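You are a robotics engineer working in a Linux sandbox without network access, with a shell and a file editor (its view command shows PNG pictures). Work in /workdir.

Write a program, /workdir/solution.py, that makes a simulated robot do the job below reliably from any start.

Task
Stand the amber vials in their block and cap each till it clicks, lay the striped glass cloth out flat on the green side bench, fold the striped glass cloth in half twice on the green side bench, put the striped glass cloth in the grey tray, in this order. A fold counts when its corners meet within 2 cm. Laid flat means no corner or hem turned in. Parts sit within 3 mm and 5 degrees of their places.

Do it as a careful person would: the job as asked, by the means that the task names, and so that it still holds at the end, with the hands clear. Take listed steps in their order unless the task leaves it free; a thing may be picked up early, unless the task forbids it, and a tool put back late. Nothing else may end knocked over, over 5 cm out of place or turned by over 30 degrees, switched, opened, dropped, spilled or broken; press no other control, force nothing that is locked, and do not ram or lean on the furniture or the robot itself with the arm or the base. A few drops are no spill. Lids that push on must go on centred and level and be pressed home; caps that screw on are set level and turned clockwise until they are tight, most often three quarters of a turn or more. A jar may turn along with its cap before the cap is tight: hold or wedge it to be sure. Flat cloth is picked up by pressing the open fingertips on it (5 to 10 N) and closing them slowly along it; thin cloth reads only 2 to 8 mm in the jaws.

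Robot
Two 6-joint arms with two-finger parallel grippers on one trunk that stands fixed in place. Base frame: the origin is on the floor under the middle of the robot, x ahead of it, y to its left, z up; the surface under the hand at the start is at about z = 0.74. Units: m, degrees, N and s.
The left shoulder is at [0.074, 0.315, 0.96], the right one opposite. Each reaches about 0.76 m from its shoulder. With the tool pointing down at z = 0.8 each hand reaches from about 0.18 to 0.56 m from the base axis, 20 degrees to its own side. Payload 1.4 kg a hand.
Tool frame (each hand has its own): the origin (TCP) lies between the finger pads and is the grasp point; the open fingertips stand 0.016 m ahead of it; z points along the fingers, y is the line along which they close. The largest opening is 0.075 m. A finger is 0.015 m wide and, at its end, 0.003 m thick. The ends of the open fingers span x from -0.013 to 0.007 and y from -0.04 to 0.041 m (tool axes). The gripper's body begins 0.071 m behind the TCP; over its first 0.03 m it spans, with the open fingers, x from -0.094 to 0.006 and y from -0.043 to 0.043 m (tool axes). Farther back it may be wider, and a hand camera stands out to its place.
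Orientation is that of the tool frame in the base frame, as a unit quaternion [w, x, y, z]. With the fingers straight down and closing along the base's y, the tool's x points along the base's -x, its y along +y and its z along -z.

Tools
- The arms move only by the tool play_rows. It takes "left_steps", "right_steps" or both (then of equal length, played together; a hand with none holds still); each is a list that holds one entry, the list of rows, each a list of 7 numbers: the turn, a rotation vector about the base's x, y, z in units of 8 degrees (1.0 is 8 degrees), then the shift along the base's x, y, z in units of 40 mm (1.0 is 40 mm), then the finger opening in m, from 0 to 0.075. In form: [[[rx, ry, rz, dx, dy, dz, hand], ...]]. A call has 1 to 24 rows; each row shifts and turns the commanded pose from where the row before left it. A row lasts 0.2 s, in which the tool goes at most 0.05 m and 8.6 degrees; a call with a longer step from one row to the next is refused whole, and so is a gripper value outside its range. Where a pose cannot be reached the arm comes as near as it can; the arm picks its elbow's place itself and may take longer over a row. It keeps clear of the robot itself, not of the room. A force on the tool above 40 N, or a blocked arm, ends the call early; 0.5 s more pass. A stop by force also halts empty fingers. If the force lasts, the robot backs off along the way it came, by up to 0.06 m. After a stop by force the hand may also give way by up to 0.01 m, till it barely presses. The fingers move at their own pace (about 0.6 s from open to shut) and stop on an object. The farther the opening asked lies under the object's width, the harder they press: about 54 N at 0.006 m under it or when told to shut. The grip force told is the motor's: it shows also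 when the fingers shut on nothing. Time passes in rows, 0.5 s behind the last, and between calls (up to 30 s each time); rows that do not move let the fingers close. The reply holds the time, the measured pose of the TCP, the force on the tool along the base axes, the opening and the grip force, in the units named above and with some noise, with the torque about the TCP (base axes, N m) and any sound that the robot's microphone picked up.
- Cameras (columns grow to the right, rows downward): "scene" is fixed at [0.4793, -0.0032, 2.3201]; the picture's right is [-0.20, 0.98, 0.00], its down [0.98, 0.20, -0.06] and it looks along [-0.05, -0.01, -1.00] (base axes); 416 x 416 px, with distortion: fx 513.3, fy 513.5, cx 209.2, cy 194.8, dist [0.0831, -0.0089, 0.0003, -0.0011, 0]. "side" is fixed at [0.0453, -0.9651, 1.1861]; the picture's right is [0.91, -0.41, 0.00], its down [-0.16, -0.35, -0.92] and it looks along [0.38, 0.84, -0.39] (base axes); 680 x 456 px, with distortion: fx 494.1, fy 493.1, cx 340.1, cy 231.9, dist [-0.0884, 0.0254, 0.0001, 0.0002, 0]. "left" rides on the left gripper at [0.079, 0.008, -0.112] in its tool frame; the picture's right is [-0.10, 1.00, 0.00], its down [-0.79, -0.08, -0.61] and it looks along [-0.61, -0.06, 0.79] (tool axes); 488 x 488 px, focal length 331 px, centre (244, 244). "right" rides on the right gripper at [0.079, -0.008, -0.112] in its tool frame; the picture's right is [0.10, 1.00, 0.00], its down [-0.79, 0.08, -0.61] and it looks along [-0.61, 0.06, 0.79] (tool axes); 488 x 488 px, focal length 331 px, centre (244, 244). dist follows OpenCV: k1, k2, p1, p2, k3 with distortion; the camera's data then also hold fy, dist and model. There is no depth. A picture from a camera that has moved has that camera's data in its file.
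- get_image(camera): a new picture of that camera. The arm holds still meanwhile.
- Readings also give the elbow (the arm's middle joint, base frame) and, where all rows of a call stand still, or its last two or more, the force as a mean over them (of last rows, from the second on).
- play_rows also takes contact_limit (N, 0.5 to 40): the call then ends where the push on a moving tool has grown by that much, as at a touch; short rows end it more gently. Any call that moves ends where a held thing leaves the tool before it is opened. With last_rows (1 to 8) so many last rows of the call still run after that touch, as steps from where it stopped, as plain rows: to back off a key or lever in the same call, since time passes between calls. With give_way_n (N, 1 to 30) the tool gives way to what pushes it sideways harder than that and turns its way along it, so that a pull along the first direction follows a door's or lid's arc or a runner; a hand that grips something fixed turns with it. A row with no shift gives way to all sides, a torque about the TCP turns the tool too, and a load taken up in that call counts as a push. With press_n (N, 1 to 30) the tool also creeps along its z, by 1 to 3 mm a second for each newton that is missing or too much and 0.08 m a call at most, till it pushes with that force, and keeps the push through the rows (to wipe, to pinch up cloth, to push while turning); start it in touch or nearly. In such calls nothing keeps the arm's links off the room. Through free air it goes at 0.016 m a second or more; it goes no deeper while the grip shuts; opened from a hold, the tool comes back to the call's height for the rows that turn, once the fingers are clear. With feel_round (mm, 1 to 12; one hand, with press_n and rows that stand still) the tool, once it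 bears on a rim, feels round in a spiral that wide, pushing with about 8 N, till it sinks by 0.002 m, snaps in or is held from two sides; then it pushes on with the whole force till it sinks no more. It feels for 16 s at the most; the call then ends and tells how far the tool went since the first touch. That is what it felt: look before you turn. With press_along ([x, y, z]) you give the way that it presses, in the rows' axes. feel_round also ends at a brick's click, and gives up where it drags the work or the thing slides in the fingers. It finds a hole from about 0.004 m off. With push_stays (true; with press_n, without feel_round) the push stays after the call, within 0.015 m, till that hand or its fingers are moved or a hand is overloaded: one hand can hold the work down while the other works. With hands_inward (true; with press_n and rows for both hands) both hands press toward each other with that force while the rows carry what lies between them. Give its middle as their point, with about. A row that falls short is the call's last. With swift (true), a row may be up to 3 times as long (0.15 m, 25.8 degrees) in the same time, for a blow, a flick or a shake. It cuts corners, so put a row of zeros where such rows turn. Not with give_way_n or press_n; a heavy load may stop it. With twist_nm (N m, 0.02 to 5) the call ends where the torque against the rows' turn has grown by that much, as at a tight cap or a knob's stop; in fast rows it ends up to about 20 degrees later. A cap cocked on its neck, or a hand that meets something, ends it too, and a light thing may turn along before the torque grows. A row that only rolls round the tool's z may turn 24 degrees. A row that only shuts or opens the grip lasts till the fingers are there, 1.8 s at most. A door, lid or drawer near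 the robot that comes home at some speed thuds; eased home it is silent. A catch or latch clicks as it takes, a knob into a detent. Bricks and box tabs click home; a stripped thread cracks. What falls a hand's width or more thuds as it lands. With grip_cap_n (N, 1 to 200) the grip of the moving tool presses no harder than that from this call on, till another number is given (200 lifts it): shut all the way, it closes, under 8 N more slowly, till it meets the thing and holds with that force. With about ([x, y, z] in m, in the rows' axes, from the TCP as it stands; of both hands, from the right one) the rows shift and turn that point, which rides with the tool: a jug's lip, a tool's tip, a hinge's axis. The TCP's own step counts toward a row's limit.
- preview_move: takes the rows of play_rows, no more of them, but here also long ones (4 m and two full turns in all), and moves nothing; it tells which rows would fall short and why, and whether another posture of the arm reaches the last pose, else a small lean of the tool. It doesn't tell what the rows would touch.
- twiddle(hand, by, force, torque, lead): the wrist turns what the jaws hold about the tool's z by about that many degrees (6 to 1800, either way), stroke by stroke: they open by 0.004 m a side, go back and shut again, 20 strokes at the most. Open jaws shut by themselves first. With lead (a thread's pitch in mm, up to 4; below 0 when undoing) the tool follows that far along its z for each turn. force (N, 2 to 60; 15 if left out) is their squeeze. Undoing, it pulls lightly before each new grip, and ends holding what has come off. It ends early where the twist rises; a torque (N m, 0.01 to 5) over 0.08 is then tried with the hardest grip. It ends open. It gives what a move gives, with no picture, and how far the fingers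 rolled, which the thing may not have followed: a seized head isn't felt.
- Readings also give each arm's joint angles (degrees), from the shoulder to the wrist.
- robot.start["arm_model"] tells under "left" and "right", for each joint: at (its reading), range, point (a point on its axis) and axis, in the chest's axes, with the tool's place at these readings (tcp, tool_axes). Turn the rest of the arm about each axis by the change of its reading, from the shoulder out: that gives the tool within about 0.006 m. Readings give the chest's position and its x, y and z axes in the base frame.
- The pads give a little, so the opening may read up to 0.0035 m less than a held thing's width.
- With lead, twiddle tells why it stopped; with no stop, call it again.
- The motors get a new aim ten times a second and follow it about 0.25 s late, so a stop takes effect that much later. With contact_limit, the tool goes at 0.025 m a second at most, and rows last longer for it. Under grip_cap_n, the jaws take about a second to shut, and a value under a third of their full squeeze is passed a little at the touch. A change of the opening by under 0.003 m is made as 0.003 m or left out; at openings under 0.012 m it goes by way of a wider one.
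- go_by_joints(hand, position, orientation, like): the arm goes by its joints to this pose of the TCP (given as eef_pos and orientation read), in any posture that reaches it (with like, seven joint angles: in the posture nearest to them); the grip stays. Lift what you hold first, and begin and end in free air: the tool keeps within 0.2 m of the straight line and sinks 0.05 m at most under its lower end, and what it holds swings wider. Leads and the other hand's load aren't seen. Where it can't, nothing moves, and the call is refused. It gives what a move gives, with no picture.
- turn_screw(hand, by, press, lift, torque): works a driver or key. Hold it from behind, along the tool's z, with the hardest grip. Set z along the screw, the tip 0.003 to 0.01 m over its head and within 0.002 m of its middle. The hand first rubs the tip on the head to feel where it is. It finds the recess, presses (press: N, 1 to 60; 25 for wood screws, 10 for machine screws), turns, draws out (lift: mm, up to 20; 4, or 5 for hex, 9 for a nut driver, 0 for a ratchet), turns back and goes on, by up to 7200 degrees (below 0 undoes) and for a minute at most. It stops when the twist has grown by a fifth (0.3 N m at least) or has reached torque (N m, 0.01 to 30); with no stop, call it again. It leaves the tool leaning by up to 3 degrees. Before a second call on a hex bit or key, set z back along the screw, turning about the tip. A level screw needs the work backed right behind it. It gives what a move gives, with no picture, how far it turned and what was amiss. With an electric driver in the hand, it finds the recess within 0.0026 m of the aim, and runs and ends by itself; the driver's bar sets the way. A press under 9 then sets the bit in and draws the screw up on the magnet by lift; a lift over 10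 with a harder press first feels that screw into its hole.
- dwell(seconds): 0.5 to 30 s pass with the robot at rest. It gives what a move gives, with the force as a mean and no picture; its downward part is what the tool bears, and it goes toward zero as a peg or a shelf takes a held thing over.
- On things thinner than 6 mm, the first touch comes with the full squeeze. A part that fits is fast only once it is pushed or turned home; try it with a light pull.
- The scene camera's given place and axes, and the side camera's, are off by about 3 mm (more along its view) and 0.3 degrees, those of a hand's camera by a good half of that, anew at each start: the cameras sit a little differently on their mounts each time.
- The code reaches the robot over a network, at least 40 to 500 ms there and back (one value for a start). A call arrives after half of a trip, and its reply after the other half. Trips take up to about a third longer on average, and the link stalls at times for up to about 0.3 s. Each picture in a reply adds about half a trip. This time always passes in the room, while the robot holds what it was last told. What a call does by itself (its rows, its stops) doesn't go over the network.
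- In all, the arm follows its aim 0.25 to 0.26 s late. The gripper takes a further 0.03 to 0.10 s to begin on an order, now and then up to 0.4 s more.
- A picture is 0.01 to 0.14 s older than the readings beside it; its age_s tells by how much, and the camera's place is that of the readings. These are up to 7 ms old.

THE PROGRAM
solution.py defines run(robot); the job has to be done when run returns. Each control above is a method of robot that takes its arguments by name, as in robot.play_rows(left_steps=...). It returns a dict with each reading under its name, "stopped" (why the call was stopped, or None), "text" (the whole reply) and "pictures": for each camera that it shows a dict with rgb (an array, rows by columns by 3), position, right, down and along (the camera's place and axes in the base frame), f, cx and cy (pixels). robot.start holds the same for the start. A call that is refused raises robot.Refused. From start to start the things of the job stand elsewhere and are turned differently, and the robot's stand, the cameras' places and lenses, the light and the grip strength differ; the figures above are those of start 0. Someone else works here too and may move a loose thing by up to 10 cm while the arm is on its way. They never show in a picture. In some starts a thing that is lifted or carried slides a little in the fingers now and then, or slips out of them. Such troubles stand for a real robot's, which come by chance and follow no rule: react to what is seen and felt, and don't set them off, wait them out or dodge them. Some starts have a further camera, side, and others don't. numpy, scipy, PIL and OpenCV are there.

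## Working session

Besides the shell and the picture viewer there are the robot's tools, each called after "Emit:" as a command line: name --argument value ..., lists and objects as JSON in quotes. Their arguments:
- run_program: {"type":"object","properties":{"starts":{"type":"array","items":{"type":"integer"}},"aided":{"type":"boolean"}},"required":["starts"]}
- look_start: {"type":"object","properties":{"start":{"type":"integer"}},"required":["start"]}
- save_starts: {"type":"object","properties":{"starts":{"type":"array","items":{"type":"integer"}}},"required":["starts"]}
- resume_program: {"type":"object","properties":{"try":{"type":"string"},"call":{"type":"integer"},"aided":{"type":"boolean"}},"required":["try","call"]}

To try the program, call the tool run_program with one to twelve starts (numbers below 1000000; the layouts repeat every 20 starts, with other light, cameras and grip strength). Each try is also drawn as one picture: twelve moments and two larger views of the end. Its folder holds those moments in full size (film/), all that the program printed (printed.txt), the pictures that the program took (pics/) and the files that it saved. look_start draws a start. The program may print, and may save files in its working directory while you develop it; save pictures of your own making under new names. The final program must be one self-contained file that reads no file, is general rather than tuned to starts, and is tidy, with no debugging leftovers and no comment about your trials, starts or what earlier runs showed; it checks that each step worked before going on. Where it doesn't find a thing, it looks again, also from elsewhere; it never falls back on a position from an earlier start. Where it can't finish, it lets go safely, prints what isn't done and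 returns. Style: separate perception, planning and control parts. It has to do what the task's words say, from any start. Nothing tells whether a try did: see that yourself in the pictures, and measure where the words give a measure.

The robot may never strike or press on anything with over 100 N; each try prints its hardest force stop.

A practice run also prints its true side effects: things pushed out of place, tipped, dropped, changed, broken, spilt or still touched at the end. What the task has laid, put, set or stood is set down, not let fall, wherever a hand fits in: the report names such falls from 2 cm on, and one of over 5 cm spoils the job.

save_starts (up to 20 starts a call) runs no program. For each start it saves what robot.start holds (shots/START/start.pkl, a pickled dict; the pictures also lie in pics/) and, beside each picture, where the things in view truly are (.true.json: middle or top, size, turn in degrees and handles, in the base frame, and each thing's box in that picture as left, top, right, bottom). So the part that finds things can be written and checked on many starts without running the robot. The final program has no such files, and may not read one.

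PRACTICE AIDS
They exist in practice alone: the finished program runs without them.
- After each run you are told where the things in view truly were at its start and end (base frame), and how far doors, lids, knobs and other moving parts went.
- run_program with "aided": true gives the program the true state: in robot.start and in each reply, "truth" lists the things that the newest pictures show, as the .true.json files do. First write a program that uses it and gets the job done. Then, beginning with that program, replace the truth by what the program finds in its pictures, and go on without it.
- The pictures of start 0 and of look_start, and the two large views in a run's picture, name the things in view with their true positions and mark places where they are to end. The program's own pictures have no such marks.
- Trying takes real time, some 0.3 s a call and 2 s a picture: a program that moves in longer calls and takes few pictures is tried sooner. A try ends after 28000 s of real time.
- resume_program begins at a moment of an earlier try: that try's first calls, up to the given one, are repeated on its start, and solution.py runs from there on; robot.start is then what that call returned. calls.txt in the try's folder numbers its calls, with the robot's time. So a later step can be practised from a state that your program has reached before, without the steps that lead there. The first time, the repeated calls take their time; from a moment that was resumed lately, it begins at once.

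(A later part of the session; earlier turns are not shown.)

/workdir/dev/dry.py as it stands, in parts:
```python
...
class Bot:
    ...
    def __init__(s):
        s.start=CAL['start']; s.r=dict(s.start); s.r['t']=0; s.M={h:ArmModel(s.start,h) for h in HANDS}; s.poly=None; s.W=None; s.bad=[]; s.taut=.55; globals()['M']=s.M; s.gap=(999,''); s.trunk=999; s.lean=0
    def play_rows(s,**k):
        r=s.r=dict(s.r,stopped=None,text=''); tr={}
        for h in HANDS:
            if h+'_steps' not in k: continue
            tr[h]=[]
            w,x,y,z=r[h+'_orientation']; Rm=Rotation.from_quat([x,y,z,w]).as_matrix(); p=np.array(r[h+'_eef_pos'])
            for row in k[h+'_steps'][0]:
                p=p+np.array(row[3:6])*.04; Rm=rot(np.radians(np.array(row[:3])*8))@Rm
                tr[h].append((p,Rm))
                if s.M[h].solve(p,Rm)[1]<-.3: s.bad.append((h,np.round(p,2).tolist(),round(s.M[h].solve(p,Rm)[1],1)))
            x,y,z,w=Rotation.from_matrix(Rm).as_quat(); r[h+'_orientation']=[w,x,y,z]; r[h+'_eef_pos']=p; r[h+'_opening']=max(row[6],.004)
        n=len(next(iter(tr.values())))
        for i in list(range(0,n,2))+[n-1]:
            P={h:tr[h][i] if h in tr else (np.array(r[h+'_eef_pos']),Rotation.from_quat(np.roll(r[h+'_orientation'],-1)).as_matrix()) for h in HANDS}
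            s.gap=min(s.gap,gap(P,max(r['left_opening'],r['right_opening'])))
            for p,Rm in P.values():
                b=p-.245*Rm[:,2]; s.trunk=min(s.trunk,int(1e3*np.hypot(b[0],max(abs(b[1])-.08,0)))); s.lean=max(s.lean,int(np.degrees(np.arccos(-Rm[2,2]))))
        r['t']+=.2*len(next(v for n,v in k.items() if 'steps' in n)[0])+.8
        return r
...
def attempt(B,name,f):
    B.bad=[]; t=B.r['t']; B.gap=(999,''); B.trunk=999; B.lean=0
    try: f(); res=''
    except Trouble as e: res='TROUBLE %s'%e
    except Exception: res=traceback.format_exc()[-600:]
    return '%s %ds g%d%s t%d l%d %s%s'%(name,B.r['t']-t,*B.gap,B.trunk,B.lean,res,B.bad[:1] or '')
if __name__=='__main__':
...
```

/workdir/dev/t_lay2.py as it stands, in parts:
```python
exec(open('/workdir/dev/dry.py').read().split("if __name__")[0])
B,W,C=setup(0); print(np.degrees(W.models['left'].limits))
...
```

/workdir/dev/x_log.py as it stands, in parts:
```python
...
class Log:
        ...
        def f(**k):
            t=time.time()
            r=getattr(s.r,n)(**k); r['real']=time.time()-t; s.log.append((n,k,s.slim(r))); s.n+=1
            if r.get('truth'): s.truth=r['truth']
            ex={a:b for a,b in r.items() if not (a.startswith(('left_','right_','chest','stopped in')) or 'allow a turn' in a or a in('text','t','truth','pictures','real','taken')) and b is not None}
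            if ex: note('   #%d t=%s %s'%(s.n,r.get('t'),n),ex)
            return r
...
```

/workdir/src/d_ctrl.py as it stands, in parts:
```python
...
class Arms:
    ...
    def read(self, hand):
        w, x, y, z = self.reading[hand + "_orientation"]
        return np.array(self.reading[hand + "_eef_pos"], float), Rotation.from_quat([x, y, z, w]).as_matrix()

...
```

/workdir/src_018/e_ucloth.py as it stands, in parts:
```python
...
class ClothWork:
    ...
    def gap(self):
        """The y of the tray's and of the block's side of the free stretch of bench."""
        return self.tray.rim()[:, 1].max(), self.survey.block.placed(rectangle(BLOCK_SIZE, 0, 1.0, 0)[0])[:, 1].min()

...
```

```bash
cd /workdir; cat dev/rp.py; cat dev/t_pair.py | head -40; cat dev/e13.py | head -40; cat src/b_cam.py
```

```text
# replay helpers: W,R = replayed(rundir) gives a calibrated Workplace; R.view(n) gives the picture of call n
exec(open('/workdir/dev/lib.py').read())
for _f in sorted(glob.glob('/workdir/src/[a-e]_*.py')): exec(compile(open(_f).read(),_f,'exec'))
import time
QUIET=[not os.environ.get("V")]
def note(*a):
    if not QUIET[0]: print(*a)
def dbg(*a,**k): pass
def truth_near(p): return ''
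class Fake:
    class Refused(Exception): pass
    def __init__(s,d):
        s.d=d; s.L,P=loadpics(d); s.n=0; s.last={}; s.truths={}
        for i,c,p,last,t in P: s.L[i][2]['pictures'][c]=p; s.last[i]=last; s.truths[i]=t
        s.start=s.L[0][2]
    def __getattr__(s,name):
        def f(**k):
            if name=='go_by_joints' and s.L[s.n+1][0]!=name: return s.L[s.n][2]
            s.n+=1; assert s.L[s.n][0]==name,(s.n,name,s.L[s.n][0]); return s.L[s.n][2]
        return f
    def view(s,n,models,**o):
        (c,p),=s.L[n][2]['pictures'].items()
        return HandView(p,models[c],s.last[n][c+'_opening'],**o) if c in HANDS else View(p)
    def views(s,models,cams=HANDS,first=1,**o):
        for n in range(first,len(s.L)):
            if s.L[n][0]=='get_image' and s.L[n][1]['camera'] in cams: yield n,s.view(n,models,**o)
def replayed(d,fresh=False):
    R=Fake(d); f=d+'/W.pkl'
    W=Workplace(R)
    if os.path.exists(f) and not fresh:
        W.arms.robot=None; st=pickle.load(open(f,'rb')); W.__dict__.update(st); W.arms.robot=R
    else:
        W.calibrate(); W.arms.robot=None; pickle.dump(W.__dict__,open(f,'wb')); W.arms.robot=R
    return W,R
def dots(im,px,col,r=1):
    for q in px: cv2.circle(im,tuple(int(round(a)) for a in np.clip(q,-99,1999)),r,col,-1)
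exec(open('/workdir/dev/rp.py').read())
from scipy.spatial import cKDTree
W,R=replayed('/workdir/runs/018_start18'); M=W.models
def body(h,pose,op):
    m=M[h]; p,R=pose; P=m.chain(m.solve(p,R)[0])[0]; w=p+R@m.wrist_in_tool
    caps=np.vstack([np.linspace(a,b,12) for a,b in ((P[1],P[2]),(P[2],P[3]),(P[3],w),(w,p-.166*R[:,2]))])
    c=p+hand_cloud(m,op)@R.T
    return np.vstack([caps,c]),np.r_[np.full(len(caps),.038),np.zeros(len(c))]
def gap(poses,op):
    (a,ra),(b,rb)=[body(h,poses[h],op) for h in HANDS]
    d=np.linalg.norm(a[:,None]-b[None],axis=2)-ra[:,None]-rb[None]; i,j=np.unravel_index(d.argmin(),d.shape)
    return int(d.min()*1e3),('c' if ra[i] else 'h')+('c' if rb[j] else 'h')
def tl(R): return int(np.degrees(np.arccos(-R[2,2])))
if __name__=='__main__':
  for name,xn,s,op in (('f1',.345,.29,.05),('f1',.345,.26,.05),('f2',.35,.205,.07),('f2',.37,.205,.07),('f2',.35,.19,.07)):
    for y in (0,.06,.12):
      out=[]
      for phi in (0,20,40):
        for tn in (20,35):
            tipn=vec(xn,y-s/2*np.sin(np.radians(phi)),.76); tipf=tipn+s*direction(phi)
            F=pinch_pose(M['left'],tipf,phi); Rn=tool_axes(phi,tn); N=(tipn-Rn@TIP,Rn)
            out.append('%d/%d:%s'%(phi,tn,'-' if F is None or M['right'].margin(*N)<2 else '%d%s t%d'%(*gap({'left':F,'right':N},op),tl(F[1]))))
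      print(name,xn,s,y,'  '.join(out))
import os
def go(R):
    S=int(os.getcwd().split('start')[-1].split('_')[0]); rng=np.random.default_rng(S); A=Arms(R); M={h:Kinematics(R.start['arm_model'][h],np.array(R.start['chest position'])) for h in HANDS}; out=[]
    class K:
        def __init__(s,m): s.m=m; s.radial=m.radial
        def margin(s,p,R): return s.m.solve(p,R)[1]
    t0=time.time()
    while len(out)<260 and time.time()-t0<420:
        far=HANDS[rng.integers(2)]; near=other(far); z=rng.choice([.745,.745,.85,.97]); s=rng.uniform(.08,.26); phi=rng.choice([0,0,0,30,60,90])*SIDE[far]
        c=vec(rng.uniform(.40,.50),rng.uniform(-.15,.15),z); tip={far:c+s/2*direction(phi),near:c-s/2*direction(phi)}
        hd={near:phi,far:phi if abs(phi)<50 or rng.random()<.3 else phi-180*SIDE[far]}
        ax={near:tool_axes(hd[near],rng.uniform(0,45),rng.choice([0,0,-25,25])),far:tool_axes(hd[far],rng.uniform(0,25)*(hd[far]!=phi),rng.choice([0,0,-25,25]))}
        path={h:[leaning(K(M[h]),tip[h]+k*SIDE[h]*LEFT+(k>.125)*.05*UP,ax[h]) for k in np.r_[.16,np.arange(.12,-.001,-.008)]] for h in HANDS}
        if any(p is None for h in HANDS for p in path[h]): continue
        rows={}
        for h in HANDS:
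            P=[A.read(h)]+path[h]; rows[h+'_steps']=[[[*map(float,np.degrees(rotvec(b[1]@a[1].T))/8),*map(float,(b[0]-a[0])/.04),.06] for a,b in zip(P,P[1:])]]
        try: r=R.r.preview_move(**rows)
        except R.Refused as e: note('refused',e); continue
        out.append(dict(path=path,text=r['text'],keys={k:v for k,v in r.items() if k not in('pictures','truth')},far=far,s=s,phi=phi))
        if len(out)<6: note(out[-1]['keys'])
    pickle.dump((R.log[0][2],out),open('probe.pkl','wb'))


# =====================================================================================================
# Perception: cameras, colours and edges
# =====================================================================================================

class View:
    """A picture with its camera's lens and pose (axes: right, down, along as columns)."""

    range = 3.0

    def __init__(self, picture):
        self.rgb = np.asarray(picture["rgb"])
        self.position = np.array(picture["position"], float)
        axes = np.column_stack([picture["right"], picture["down"], picture["along"]])
        self.axes = Rotation.from_matrix(axes).as_matrix()
        self.focal = vec(picture["f"], picture.get("fy", picture["f"]))
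        self.centre = vec(picture["cx"], picture["cy"]) - 0.5
        self.dist = np.array(picture.get("dist", np.zeros(5)), float)
        self.clear = np.ones(self.rgb.shape[:2], np.float32)
        self.measure_colours()

    def measure_colours(self):
        """Logarithms of brightness and of colour ratios, the latter freed of the camera's cast by the bench's colour."""
        logs = np.log(cv2.GaussianBlur(self.rgb.astype(np.float32), (0, 0), 0.6) + 8.0)
        self.light = logs.mean(axis=2)
        self.green = logs[..., 1] - 0.5 * (logs[..., 0] + logs[..., 2])
        self.bench_green = float(np.clip(np.percentile(self.green[self.clear > 0], 90), 0.17, 0.26))
        bench = (self.green > 0.75 * self.bench_green) & (self.green < 0.3) & (self.clear > 0)
        warm = logs[..., 0] - logs[..., 2]
        self.bench_light = float(np.median(self.light[bench] if bench.sum() > 500 else self.light))
        warm -= np.median(warm[bench]) + 0.07 if bench.sum() > 500 else 0.0
        self.red, self.amber = warm / 2 - self.green, warm / 2 + self.green

    def hide(self, points, border):
        """Marks the picture of a convex thing as telling nothing."""
        shape = np.zeros(self.clear.shape, np.uint8)
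        if ((points - self.position) @ self.axes[:, 2]).min() > 0.02:
            cv2.fillConvexPoly(shape, cv2.convexHull(np.round(self.project(points)).astype(np.int32)), 1)
            self.clear[cv2.dilate(shape, np.ones((2 * border + 1,) * 2, np.uint8)) > 0] = 0

    def project(self, points, pose=None):
        position, axes = pose or (self.position, self.axes)
        local = (np.asarray(points, float) - position) @ axes
        xy = local[..., :2] / np.maximum(local[..., 2:], 1e-3)
        return self.distort(xy) * self.focal + self.centre

    def distort(self, xy):
        if not self.dist.any():
            return xy
        k1, k2, p1, p2, k3 = self.dist
        x, y = xy[..., 0], xy[..., 1]
        r2 = np.minimum(x * x + y * y, 2.0)
        gain = 1 + r2 * (k1 + r2 * (k2 + r2 * k3))
        return np.stack([x * gain + 2 * p1 * x * y + p2 * (r2 + 2 * x * x),
                         y * gain + 2 * p2 * x * y + p1 * (r2 + 2 * y * y)], axis=-1)

    def rays(self, pixels):
        seen = (np.asarray(pixels, float) - self.centre) / self.focal
        xy = seen
        for _ in range(6):
            xy = xy + seen - self.distort(xy)
        return np.concatenate([xy, np.ones_like(xy[..., :1])], axis=-1) @ self.axes.T

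    def on_plane(self, pixels, z):
        rays = self.rays(pixels)
        return self.position + rays * (z - self.position[2]) / np.minimum(rays[..., 2:], -1e-3)


class HandView(View):
    """A hand camera's picture. Its pose follows the arm's calibration; the gripper is masked out."""

    range = 0.8

    def __init__(self, picture, model, opening, border=7):
        super().__init__(picture)
        self.model, self.opening, self.play = model, opening, np.zeros(6)
        tool = self.axes @ model.seat[1].T
        self.joints = model.solve(self.position - tool @ model.seat[0], tool)[0]
        for slab in gripper_slabs(opening):
            cv2.fillConvexPoly(self.clear, cv2.convexHull(self.project(slab, model.true_seat()).astype(np.int32)), 0)
        self.clear[380:] = 0
        self.clear = cv2.erode(self.clear, np.ones((2 * border + 1,) * 2, np.uint8))
        self.measure_colours()
        self.refresh()

    def refresh(self):
        self.tool = self.model.pose(self.joints + self.play)
        self.position, self.axes = self.model.camera(*self.tool)
        return self


def sample(image, pixels, outside=0.0):
    pixels = np.asarray(pixels, float)
    return ndimage.map_coordinates(image, [pixels[..., 1], pixels[..., 0]], order=1, cval=outside)


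def greenness(view, pixels):
    """1 on the bare bench, 0 on things that are not green, nan where the picture does not tell."""
    level = np.clip(sample(view.green, pixels) / view.bench_green, 0.0, 1.0)
    return np.where(sample(view.clear, pixels) > 0.99, level, np.nan)


class Plan:
    """A square grid over the bench, for seeing pictures from above."""

    def __init__(self, low, high, cell):
        self.low, self.cell = np.asarray(low, float)[:2], cell
        self.xy = np.stack(np.meshgrid(*(np.arange(low[i], high[i], cell) for i in (0, 1)), indexing="ij"), axis=-1)

    def pixels(self, view, z):
        return view.project(np.dstack([self.xy, np.full(self.xy.shape[:2], z)]))

    def point(self, index, z=BENCH_Z):
        return at_height(self.low + np.asarray(index, float) * self.cell, z)

    def index(self, points):
        return (np.asarray(points, float)[..., :2] - self.low) / self.cell


def trace_edges(view, image, points, normals, reach, tangents=None):
    """Searches across a projected outline for where the image rises outward, or a list of images changes either way.

    Gives those pixels, the directions of the search and which of them were found."""
    start = view.project(points)
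    along = view.project(points + 1e-4 * (np.cross(UP, normals) if tangents is None else tangents)) - start
    across = along[:, ::-1] * (1, -1) / np.maximum(np.linalg.norm(along, axis=1, keepdims=True), 1e-9)
    across *= np.sign(np.sum((view.project(points + 1e-4 * normals) - start) * across, axis=1))[:, None]
    steps = np.arange(-reach - 1.0, reach + 1.01, 0.5)
    pixels = start[:, None] + steps[None, :, None] * across[:, None]
    values = np.array([sample(layer, pixels) for layer in (image if isinstance(image, list) else [image])])
    rise = values[..., 4:] - values[..., :-4]
    rise = np.linalg.norm(rise, axis=0) if isinstance(image, list) else rise[0]
    best = rise.argmax(axis=1)
    inner = np.clip(best, 1, rise.shape[1] - 2)
    a, b, c = (rise[np.arange(len(points)), inner + k] for k in (-1, 0, 1))
    offset = steps[2:-2][inner] + 0.25 * np.clip((a - c) / np.minimum(a - 2 * b + c, -1e-6), -1, 1)
    found = (b > 0.06) & (best == inner) & (sample(view.clear, pixels).min(axis=1) > 0.99)
    return start + offset[:, None] * across, across, found


def largest(mask):
    labels, count = ndimage.label(mask)
    return labels == np.argmax(np.bincount(labels.ravel())[1:]) + 1 if count else mask


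def peaks(score, least, apart, most):
    """Indices of the highest local maxima."""
    found = np.argwhere((score >= least) & (score == ndimage.maximum_filter(score, 2 * apart + 1)))
    return found[np.argsort(-score[tuple(found.T)])[:most]]


def find_fingertips(views):
    """Pixels of the two open fingertips, which stand dark at the same place in all these pictures of one hand."""
    light = np.percentile([v.light for v in views], 75, axis=0).astype(np.float32)
    tips = []
    for u, v in np.round(views[0].project(FINGERTIPS, views[0].model.seat)).astype(int):
        patch = cv2.resize(light[v - 28:v + 32, u - 30:u + 30], None, fx=4, fy=4, interpolation=cv2.INTER_CUBIC)
        labels = ndimage.label(patch < (np.percentile(patch, 3) + np.median(patch[:60])) / 2)[0]
        rows, columns = np.nonzero(labels == np.argmax(np.bincount(labels[-1], minlength=2)[1:]) + 1)
        if len(rows) < 500 or rows.min() == 0:
            return None
        end = rows < rows.min() + 32
        tips.append((vec(columns[end].mean(), rows[end].mean()) + 0.5) / 4 - 0.5 + (u - 30, v - 28))
    return np.array(tips)
```

```bash
cd /workdir; cat src/b_survey.py src/b_things.py
```

```text
# =====================================================================================================
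# Perception: the bench, the block and the tray, and the arms' calibration on them
# =====================================================================================================

BENCH_DEPTH = 0.60
BLOCK_SIZE, BLOCK_TOP, HOLE_PITCH, HOLE_RADIUS = (0.0525, 0.1724), BENCH_Z + 0.022, 0.0418, 0.0128
TRAY_SIZE, TRAY_FOOT, TRAY_TOP = (0.320, 0.250), (0.3127, 0.2447), BENCH_Z + 0.030
WHOLE_BENCH = Plan((0.05, -1.0), (1.0, 1.1), 0.004)


def circle(radius, count=32):
    normals = np.array([direction(a) for a in np.arange(count) * 360.0 / count])
    return radius * normals, normals


def rectangle(size, z, step, trim):
    """Points along the sides of a rectangle, short of its corners, with their outward normals."""
    points, normals = [], []
    for angle in (0, 90, 180, 270):
        out, half = direction(angle), size[1 - angle // 90 % 2] / 2 - trim
        for along in np.linspace(-half, half, int(2 * half / step) + 2):
            points.append(out * size[angle // 90 % 2] / 2 + direction(angle + 90) * along + z * UP)
            normals.append(out)
    return np.array(points), np.array(normals)


class Landmark:
    """A thing of known outline that lies on the bench at pose (x, y, yaw in radians).

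    Its rise is how much higher than that it lay in the last picture that it was fitted to."""

    def __init__(self, parts, spread):
        """Each part: points, normals, whether it is a hole, and its side (1 or -1: seen only from outside or inside)."""
        self.points, self.normals = (np.vstack([part[i] for part in parts]) for i in (0, 1))
        self.holes, self.sides = (np.concatenate([np.full(len(part[0]), part[i]) for part in parts]) for i in (2, 3))
        self.pose, self.expected, self.spread, self.rise = None, None, vec(*spread), 0.0

    def put(self, pose):
        self.pose, self.expected = vec(*pose), vec(*pose)

    def placed(self, points, pose=None):
        x, y, yaw, rise = (*self.pose, self.rise) if pose is None else pose
        return np.asarray(points, float) @ rot([0, 0, yaw]).T + (x, y, rise)

    def covers(self, points, size, margin):
        local = (np.asarray(points, float)[..., :2] - self.pose[:2]) @ rot([0, 0, self.pose[2]])[:2, :2]
        return np.all(np.abs(local) < np.array(size) / 2 + margin, axis=-1)

    def outline(self, view):
        """Numbers, points and normals of the part of the outline that faces this camera."""
        points, normals = self.placed(self.points), self.normals @ rot([0, 0, self.pose[2]]).T
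        offsets = points - view.position
        near = (offsets @ view.axes[:, 2] > 0.05) & (np.linalg.norm(offsets, axis=1) < view.range)
        shown = np.nonzero(near & (self.sides * np.sum(offsets * normals, axis=1) <= 0))[0]
        return shown, points[shown], normals[shown]

    def sight(self, view, reach):
        shown, points, normals = self.outline(view)
        pixels, across, found = trace_edges(view, view.green, points, normals, reach)
        holes = self.holes[shown]
        pixels[holes], _, found[holes] = trace_edges(view, [view.light], points[holes], normals[holes], reach)
        return self.points[shown[found]], pixels[found], across[found]

    def misfit(self, view, sighting, pose=None):
        points, pixels, across = sighting
        return np.sum((view.project(self.placed(points, pose)) - pixels) * across, axis=1)

    def agreement(self, view):
        """What share of the outline in view lies on an edge."""
        shown = np.sum(sample(view.clear, view.project(self.outline(view)[1])) > 0.99)
        return np.sum(np.abs(self.misfit(view, self.sight(view, 2))) < 1.2) / max(shown, 30)

    def follow(self, view, reaches=(6, 3, 2), rise=1e-5):
        """Fits the pose to this one picture, and the rise within about the given one. Tells how well they then agree."""
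        for reach in reaches:
            sighting, before, spread = self.sight(view, reach), vec(*self.pose, 0), vec(0.01, 0.01, 0.01, rise)
            fit = least_squares(lambda pose: np.r_[self.misfit(view, sighting, pose), (pose - before) / spread],
                                vec(*self.pose, self.rise), loss="soft_l1", f_scale=0.5, x_scale=0.001).x
            self.pose, self.rise = fit[:3], fit[3]
        return self.agreement(view)


def make_bench():
    along = np.arange(-1.1, 1.1, 0.02)[:, None] * vec(0, 1, 0) + BENCH_Z * UP
    return Landmark([(along + vec(x, 0, 0), np.tile(vec(way, 0, 0), (len(along), 1)), False, 0)
                     for x, way in ((0.0, 1), (BENCH_DEPTH, -1))], (0.015, 0.001, 0.0005))


def hole_centres():
    return np.array([vec(0, (i - 1.5) * HOLE_PITCH, BLOCK_TOP) for i in range(4)])


def make_block():
    rim, normals = circle(HOLE_RADIUS, 16)
    return Landmark([(*rectangle(BLOCK_SIZE, BLOCK_TOP, 0.006, 0.004), False, 0)]
                    + [(rim + centre, normals, True, 0) for centre in hole_centres()], (0.012, 0.012, 0.1))


def make_tray():
    return Landmark([(*rectangle(TRAY_SIZE, TRAY_TOP, 0.012, 0.025), False, -1),
                     (*rectangle(TRAY_FOOT, BENCH_Z, 0.012, 0.025), False, 1)], (0.012, 0.012, 0.1))


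def find_bench_edge(view):
    """x of the bench's near edge: the place where a strip as deep as the bench is greenest."""
    profile = np.nansum(greenness(view, WHOLE_BENCH.pixels(view, BENCH_Z)) > 0.5, axis=1).astype(float)
    depth = int(round(BENCH_DEPTH / WHOLE_BENCH.cell))
    strips = np.convolve(np.minimum(profile, 60), np.ones(depth), "valid")
    return WHOLE_BENCH.point((np.argmax(strips) - 0.5, 0))[0] if strips.max() > 40 * depth else None


def find_bench_ends(views, near):
    """The lowest and the highest y at which the pictures show the bench."""
    plan = Plan((near + 0.05, -1.2), (near + BENCH_DEPTH - 0.05, 1.3), 0.01)
    bare = np.any([greenness(view, plan.pixels(view, BENCH_Z)) > 0.6 for view in views], axis=0)
    return plan.xy[0, np.nonzero(largest(ndimage.binary_opening(bare, iterations=3)).any(axis=0))[0][[0, -1]], 1]


def find_box(view, size, z, yaws):
    """Best match, as (score, pose), for a rectangle of this size that is not green and has bare bench round it."""
    plan, pixels = WHOLE_BENCH, WHOLE_BENCH.pixels(view, z)
    level = greenness(view, pixels)
    lit = np.clip((sample(view.light, pixels) - view.bench_light + 1.0) / 0.5, 0, 1)
    bare = np.nan_to_num(np.clip(2 * level - 0.9, -0.5, 0.5)).astype(np.float32)
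    solid = np.where(bare < 0, -bare * lit * (sample(view.red, pixels) < 0.3), -bare).astype(np.float32)
    reach = int(0.7 * np.hypot(*size) / plan.cell)
    offsets = np.stack(np.mgrid[-reach:reach + 1, -reach:reach + 1], axis=-1) * plan.cell
    best = (0.0, None)
    for yaw in np.radians(yaws):
        beyond = (np.abs(offsets @ rot([0, 0, yaw])[:2, :2]) - np.array(size) / 2).max(axis=-1)
        inside, ring = beyond < 0, (beyond > 0.002) & (beyond < 0.14 * max(size))
        score = sum(cv2.filter2D(image, -1, (kernel / kernel.sum()).astype(np.float32), borderType=cv2.BORDER_CONSTANT)
                    for image, kernel in ((solid, inside), (bare, ring)))
        peak = np.unravel_index(score.argmax(), score.shape)
        if score[peak] > best[0]:
            best = (float(score[peak]), vec(*plan.point(peak)[:2], yaw))
    return best


class Survey:
    """The landmarks, and the arms' errors with which the hand cameras see them at the same places from everywhere."""

    PLAY = np.radians(0.12)

    def __init__(self, models):
        self.models, self.views, self.tips, self.ends = models, [], {}, None
        self.bench, self.block, self.tray = make_bench(), make_block(), make_tray()

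    def landmarks(self):
        return [mark for mark in (self.bench, self.block, self.tray) if mark.pose is not None]

    def views_of(self, hand):
        return [view for view in self.views if view.model is self.models[hand]]

    def align_wrist(self, hand):
        """A first guess: the wrist offsets with which the landmarks' outlines part green from not green."""
        model = self.models[hand]
        grid = np.radians(np.stack(np.meshgrid(*[np.linspace(-6, 6, 11)] * 3), axis=-1).reshape(-1, 3))
        score = -np.sum(grid ** 2, axis=1) * 500
        for view in self.views_of(hand):
            level = np.where(view.clear > 0, np.clip(view.green / view.bench_green, 0, 1) - 0.5, 0)
            level = np.pad(cv2.GaussianBlur(level.astype(np.float32), (0, 0), 4), 1)
            cameras = []
            for joint in (3, 4, 5):
                model.errors[joint] += 0.01
                cameras.append(model.camera(*model.pose(view.joints)))
                model.errors[joint] -= 0.01
            for mark in self.landmarks():
                shown, points, normals = mark.outline(view)
                for way in (-1, 1):
                    probes = (points + way * 0.008 * normals)[~mark.holes[shown]]
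                    base = view.project(probes)
                    slopes = np.array([view.project(probes, camera) - base for camera in cameras]) / 0.01
                    index = np.clip(base + np.tensordot(grid, slopes, 1) + 1.5, 0, len(level) - 1).astype(int)
                    score += way * level[index[..., 1], index[..., 0]].sum(axis=1)
        model.errors[3:6] += grid[score.argmax()]

    def adjust(self, reaches):
        """Least squares over the arms' errors, the landmarks' poses and each picture's play in the joints."""
        marks = self.landmarks()
        unknowns = [self.models[h].errors for h in HANDS] + [m.pose for m in marks] + [v.play for v in self.views]
        spread = np.concatenate([ArmModel.SPREAD] * 2 + [m.spread for m in marks] + [[self.PLAY] * 6] * len(self.views))
        prior = np.concatenate([ArmModel.USUAL] * 2 + [m.expected for m in marks] + [np.zeros(6 * len(self.views))])
        places = np.split(np.arange(len(prior)), np.cumsum([len(u) for u in unknowns])[:-1])

        def add(misfit, involved, sigma, scale):
            errors, slopes = misfit(), []
            for k in involved:
                for j in range(len(unknowns[k])):
                    unknowns[k][j] += 1e-6
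                    slopes.append((misfit() - errors) / 1e-6)
                    unknowns[k][j] -= 1e-6
            columns, slopes = np.concatenate([places[k] for k in involved]), np.array(slopes)
            weighted = slopes / (1 + (errors / scale) ** 2) / sigma ** 2
            normal[np.ix_(columns, columns)] += weighted @ slopes.T
            pull[columns] -= weighted @ errors

        def misfits(view, seen):
            return np.concatenate([mark.misfit(view, sighting) for mark, sighting in zip(marks, seen)])

        for reach in reaches:
            sightings = [[mark.sight(view.refresh(), reach) for mark in marks] for view in self.views]
            for _ in range(2):
                normal, pull = np.diag(spread ** -2), (prior - np.concatenate(unknowns)) / spread ** 2
                for arm, hand in enumerate(HANDS):
                    model, views = self.models[hand], self.views_of(hand)
                    if self.tips.get(hand) is not None:
                        add(lambda: np.ravel(views[0].project(FINGERTIPS, model.true_seat()) - self.tips[hand]),
                            [arm], 0.6, 20.0)
                    for view in views:
                        number = self.views.index(view)
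                        add(lambda: misfits(view.refresh(), sightings[number]),
                            [arm, *range(2, 2 + len(marks)), 2 + len(marks) + number], 1.2, reach / 4)
                step = np.linalg.solve(normal, pull)
                for unknown, columns in zip(unknowns, places):
                    unknown += step[columns]
        for view in self.views:
            view.refresh()


# =====================================================================================================
# Perception: vials and caps
# =====================================================================================================

class Round:
    """A kind of round part. Its pose is the middle of its foot and the direction of its axis."""

    EDGE_ERROR = 3.0

    def fit(self, view, foot, axis=UP, frame=np.eye(3), spread=(0.02, 0.02, 0.0003, 0.001), reaches=(7, 4, 2), above=-1.0):
        """Fits shifts along the frame's axes and a lean about its y to the outline above a height.

        Gives foot, axis and the share of that outline which lies on an edge."""
        image, spread, x = self.edge_image(view), vec(*spread, 0.5), np.zeros(5)

        def moved(points, x):
            return foot + frame @ x[:3] + points @ rot(x[3] * frame[:, 1]).T

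        def misfit(x):
            return np.sum((view.project(moved(points, x)) - pixels) * across, axis=1)[found] + x[4]

        for reach in reaches:
            turn = rot(x[3] * frame[:, 1])
            outline = self.outline((view.position - moved(0.5 * self.height * axis, x)) @ turn, axis)
            points, normals, tangents = outline[:, outline[0] @ axis > above]
            pixels, across, found = trace_edges(view, image, moved(points, x), normals @ turn.T, reach, tangents @ turn.T)
            for _ in range(4):
                errors = misfit(x)
                slopes = np.array([misfit(x + 1e-6 * step) - errors for step in np.eye(5)]) / 1e-6
                weighted = slopes / (1 + (errors / (0.25 * reach)) ** 2) / self.EDGE_ERROR ** 2
                x = x - np.linalg.solve(weighted @ slopes.T + np.diag(spread ** -2), weighted @ errors + x / spread ** 2)
        shown = max(np.sum(sample(view.clear, pixels[:, None] + across[:, None] * [[-3], [3]]).min(axis=1) > 0.99), 0.45 * len(points))
        return moved(np.zeros(3), x), rot(x[3] * frame[:, 1]) @ axis, np.sum(np.abs(misfit(x)) < 1.0) / shown

    def find(self, view, plan):
        """Feet of all such parts that stand on the bench within the plan."""
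        feet, found = np.dstack([plan.xy, np.full(plan.xy.shape[:2], BENCH_Z)]), []
        toward = (view.position - feet) * (1, 1, 0)
        toward /= np.linalg.norm(toward, axis=-1, keepdims=True)
        score = self.likeness(view, feet, toward, np.cross(UP, toward))
        score[np.linalg.norm(feet - view.position, axis=-1) > view.range] = 0
        score = 0.5 * (score + ndimage.gaussian_filter(score, 1.5))
        for index in map(tuple, peaks(score, 0.33, int(0.012 / plan.cell), 10)):
            close = norm(feet[index] - view.position) < 0.25
            foot, _, share = self.fit(view, feet[index], spread=(0.02, 0.02, 0.002 if close else 0.0005, 0.001),
                                      reaches=(6, 4, 3, 2))
            around = greenness(view, view.project(foot + circle(self.radius + 0.012, 16)[0]))
            clear = max(share, score[index] - 0.18) > self.least_share and np.sum(around > 0.5) >= 4
            if clear and all(norm(foot - other) > 0.02 for other in found):
                found.append(foot)
        return found

    def hull(self, foot, axis=UP):
        ring = circle(self.radius, 12)[0] @ rot(np.cross(UP, axis) * np.arccos(np.clip(axis[2], -1, 1)) / max(np.hypot(*axis[:2]), 1e-9)).T
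        return np.vstack([foot + ring, foot + ring + self.height * axis])

    def outline(self, eye, axis):
        """Points, normals and tangents of the silhouette seen from the eye."""
        first = unit(np.cross(axis, eye))
        spokes = circle(1.0)[1] @ np.array([first, np.cross(axis, first), axis])
        tangents = np.cross(axis, spokes)
        normals = np.cross(tangents, eye) * np.sign(eye @ axis)
        ring = self.rings[np.argmax(np.column_stack([np.sum(normals * spokes, 1), normals @ axis]) @ self.rings.T, axis=1)]
        sides = [(way * self.rings[1, 0] * first + z * axis, way * first, axis)
                 for way in (-1, 1) for z in np.arange(0.004, self.rings[1, 1] - 0.002, 0.0045)]
        return np.concatenate([[ring[:, :1] * spokes + ring[:, 1:] * axis, spokes, tangents], np.swapaxes(sides, 0, 1)], axis=1)


class Vial(Round):
    name, radius, height, least_share = "vial", 0.0123, 0.052, 0.55
    rings = np.array([(0.0112, 0.0008), (0.0117, 0.040), (0.0103, 0.052)])

    def edge_image(self, view):
        return 0.15 * np.minimum(view.light, view.bench_light) - np.minimum(view.red, 0.3)

    def likeness(self, view, feet, toward, side):
        amber = np.clip(np.minimum(view.red + 0.05, view.amber - 0.15) / 0.12, 0, 1) * view.clear
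        amber *= view.light < view.bench_light - 0.15

        def mean(places):
            return np.mean([sample(amber, view.project(feet + a * toward + b * side + z * UP)) for a, b, z in places], 0)

        inside = mean([(0.006, 0, 0.004), (-0.007, 0, 0.051)] + [(0, b, z) for b in (-0.007, 0.007) for z in (0.015, 0.03, 0.045)])
        return inside - 0.7 * mean([(0.02, 0, 0), (-0.017, 0, 0.052), (0, 0.018, 0.035), (0, -0.018, 0.035)])


class Cap(Round):
    name, radius, height, least_share = "cap", 0.014, 0.013, 0.68
    rings = np.array([(0.014, 0.0), (0.014, 0.0122), (0.0133, 0.013)])

    def edge_image(self, view):
        return [0.2 * view.light, 1.5 * view.green, 0.7 * view.red]

    def likeness(self, view, feet, toward, side):
        def ring(image, radius):
            return np.array([sample(image, view.project(feet + self.height * UP + p)) for p in circle(radius, 8)[0]])

        white = (view.light > view.bench_light - 0.1) & (np.abs(view.green) < 0.08) & (view.red < 0.15) & (view.clear > 0)
        step = np.clip((ring(view.light, 0.010) - ring(view.light, 0.019)) / 0.25, -1, 1)
        return (ring(white.astype(np.float32), 0.010) * step).mean(axis=0)


VIAL, CAP = Vial(), Cap()


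class Part:
    def __init__(self, kind, foot, seen_from):
        self.kind, self.foot, self.seen_from = kind, foot, seen_from


class Parts:
    """The vials and caps that stand loose on the bench, kept up to date from the hand cameras' pictures."""

    def __init__(self, survey):
        self.survey, self.items = survey, []

    def of(self, kind):
        return [part for part in self.items if part.kind is kind]

    def search(self, view, kind):
        near, (low, high) = self.survey.bench.pose[0], self.survey.ends
        feet = kind.find(view, Plan((near, max(low, -0.4)), (near + BENCH_DEPTH, high + 0.05), 0.003))
        return [foot for foot in feet if not self.survey.block.covers(foot, BLOCK_SIZE, 0.008)]

    def notice(self, view):
        """Takes in a picture. Gives the parts that it shows."""
        seen = []
        for part in list(self.items):
            if np.all(greenness(view, view.project(part.foot + circle(0.004, 4)[0] + 0.8 * part.kind.height * UP)) > 0.6):
                if norm(part.foot - view.position) < view.range:
                    self.items.remove(part)
        for kind in (VIAL, CAP):
            for foot in self.search(view, kind):
                distance = norm(foot - view.position)
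                known = [part for part in self.of(kind) if norm(part.foot - foot) < 0.02]
                seen.append(known[0] if known else Part(kind, foot, distance))
                if not known:
                    self.items.append(seen[-1])
                elif distance < max(seen[-1].seen_from, 0.3):
                    seen[-1].foot, seen[-1].seen_from = foot, distance
        return seen

    def posts(self, but=None):
        return [(*part.foot[:2], part.kind.radius, BENCH_Z + part.kind.height) for part in self.items if part is not but]
```

```bash
cd /workdir; python3 - <<'E'
s=open('dev/dry.py').read()
s=s.replace("""            s.gap=min(s.gap,gap(P,max(r['left_opening'],r['right_opening'])))
""","""            g=gap(P,max(r['left_opening'],r['right_opening'])); who='@'+'/'.join('%s%d'%(f.name[:4],f.lineno) for f in traceback.extract_stack() if 'e_ucloth' in f.filename)[-16:]+':%d/%d'%(i,n)
            s.gap=min(s.gap,(g[0],g[1]+who))
""")
s=s.replace("""b=p-.245*Rm[:,2]; s.trunk=min(s.trunk,int(1e3*np.hypot(b[0],max(abs(b[1])-.08,0))));""","""b=p-.245*Rm[:,2]; s.trunk=min(s.trunk,(int(1e3*np.hypot(b[0],max(abs(b[1])-.08,0))),who));""")
s=s.replace("s.trunk=999","s.trunk=(999,'')").replace("B.trunk=999","B.trunk=(999,'')")
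s=s.replace("""return '%s %ds g%d%s t%d l%d %s%s'%(name,B.r['t']-t,*B.gap,B.trunk,B.lean,res,B.bad[:1] or '')""","""return '\\n %s %ds g%d%s t%d%s l%d %s%s'%(name,B.r['t']-t,*(B.gap if B.gap[0]<60 else (B.gap[0],'')),*(B.trunk if B.trunk[0]<205 else (B.trunk[0],'')),B.lean,res,B.bad[:1] or '')""")
open('dev/dry.py','w').write(s)
E
(python3 dev/dry.py 0 & python3 dev/dry.py 10; wait); grep -n "" src/e_ucloth.py | sed -n '150,170p;278,302p' | cut -c1-110
```

```text
0 mid -0.05 
 room 16s g311 t267 l5 |
 hang 39s g212 t175@hang190/trai166:13/14 l74 |
 hang 38s g144 t188@hang190/trai166:13/14 l82 |
 diag 42s g170 t264 l62 |
 diag 41s g204 t237 l34 [('left', [0.59, 0.14, 0.78], -3.4)]|
 edge 42s g166 t266 l69 |
 edge 40s g202 t215 l27 [('left', [0.59, 0.14, 0.78], -3.4)]|
 f1 41s g35hc@fold304:11/12 t181@fold310:2/3 l46 |
 f2 38s g15hh@fold306:2/16 t182@look138/view133:0/15 l42 |
 stow 34s g122 t202@look138/view133:6/16 l43 |
 back 11s g534 t413 l20 
10 mid 0.12 
 room 18s g311 t267 l36 |
 hang 38s g82 t183@hang190/trai166:13/14 l92 |
 hang 39s g213 t162@hang190/trai166:13/14 l69 |
 diag 42s g171 t227 l65 |
 diag 41s g214 t216 l36 [('right', [0.56, -0.08, 0.72], -0.9)]|
 edge 42s g171 t226 l70 |
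 edge 40s g214 t197@spre240/lay_216:7/8 l29 [('right', [0.56, -0.09, 0.72], -0.8)]|
 f1 40s g16cc@fold289:8/11 t182@fold310:2/3 l46 |
 f2 39s g17hh@fold306:0/16 t182@look138/view133:0/15 l42 |
 stow 34s g123 t184@look138/view133:6/16 l42 |
 back 14s g424 t320 l35 
150:        if not seen.found():
151:            raise Trouble("the cloth was not found")
152:        return seen
153:
154:    # ----- spreading -----
155:
156:    def trail(self, hand):
157:        """Lets the cloth hang from one hand and lays it out in a line, so that its lowest corner shows.""
158:        tips, side, model = self.tips, SIDE[hand], self.models[hand]
159:        end = turned(model, self.spot(0.3, 0.25 * side), 0.0)
160:        for back in np.arange(0.19, -0.1, -0.03):
161:            way = end[:3] - vec(max(self.edge + 0.05, 0.27), self.middle - back * side, BENCH_Z)
162:            path = plan_lay(end, unit(way), 0.55, norm(way))
163:            if reachable(model, path):
164:                break
165:        tips.park(other(hand))
166:        tips.carry({hand: shifted(end, (0.4 - end[0], 0.1 * side - end[1], 0.4)) if tips.tip(hand)[2] > BE
167:                    else np.r_[at_height(tips.tip(hand), BENCH_Z + 0.3), tips.angles[hand][0], 0, 0]},
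168:                   {hand: shifted(path[0], 0.1 * unit(way) + 0.03 * UP)}, {hand: path[0]})
169:        self.arms.hold({hand: 0.0}, rows=3)
170:        truth("hung")
278:        tips, models, ends, wide = self.tips, self.models, quad.midline(), (0.05, OPT["second"])[layers - 
279:        axis, centre = bearing(ends[1] - ends[0]), ends.mean(axis=0)
280:        far = "left" if centre[1] + 0.004 * axis > 0 else "right"
281:        near, side, depth = other(far), SIDE[far], (0.02, 0.016)[layers - 1] * direction(axis)
282:        places = {far: level_place(models[far], ends[1] - depth, axis),
283:                  near: level_place(models[near], ends[0] + depth, axis, (15, 30)[layers - 1])}
284:        if any(place is None for place in places.values()):
285:            raise Trouble("the cloth's middle line is out of reach")
286:        mark_places(places); note("  midline", np.round(ends[:, :2] * 1e3).tolist())
287:        tips.go({near: lookout(models[near], -15, -20)}, wide)
288:        for hand in places:
289:            tips.hover({hand: places[hand]}, wide)
290:        tips.pinch(places, wide)
291:        if layers > 1 and min(map(self.arms.opening, HANDS)) < 0.0028:
292:            raise Trouble("the fingers did not catch both layers")
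293:        hang = (CLOTH_LENGTH, CLOTH_WIDTH)[layers - 1] / 2 - wide / 2
294:        apart, lifted = norm(ends[1] - ends[0] - 2 * depth) + 0.004, centre + (hang + 0.04) * UP
295:        tilts = {far: (places[far][4], -10 * (layers - 1)), near: (places[near][4], 25 * (layers - 1))}
296:
297:        def held(middle, part):
298:            turn = axis + part * (90 * side - axis)
299:            return {h: turned(models[h], middle + way * apart / 2 * direction(turn), turn, np.interp(part,
300:                    for h, way in ((far, 1), (near, -1))}
301:
302:        end = vec(max(self.near + 0.04, 0.36), 0.05 * side, BENCH_Z)
```

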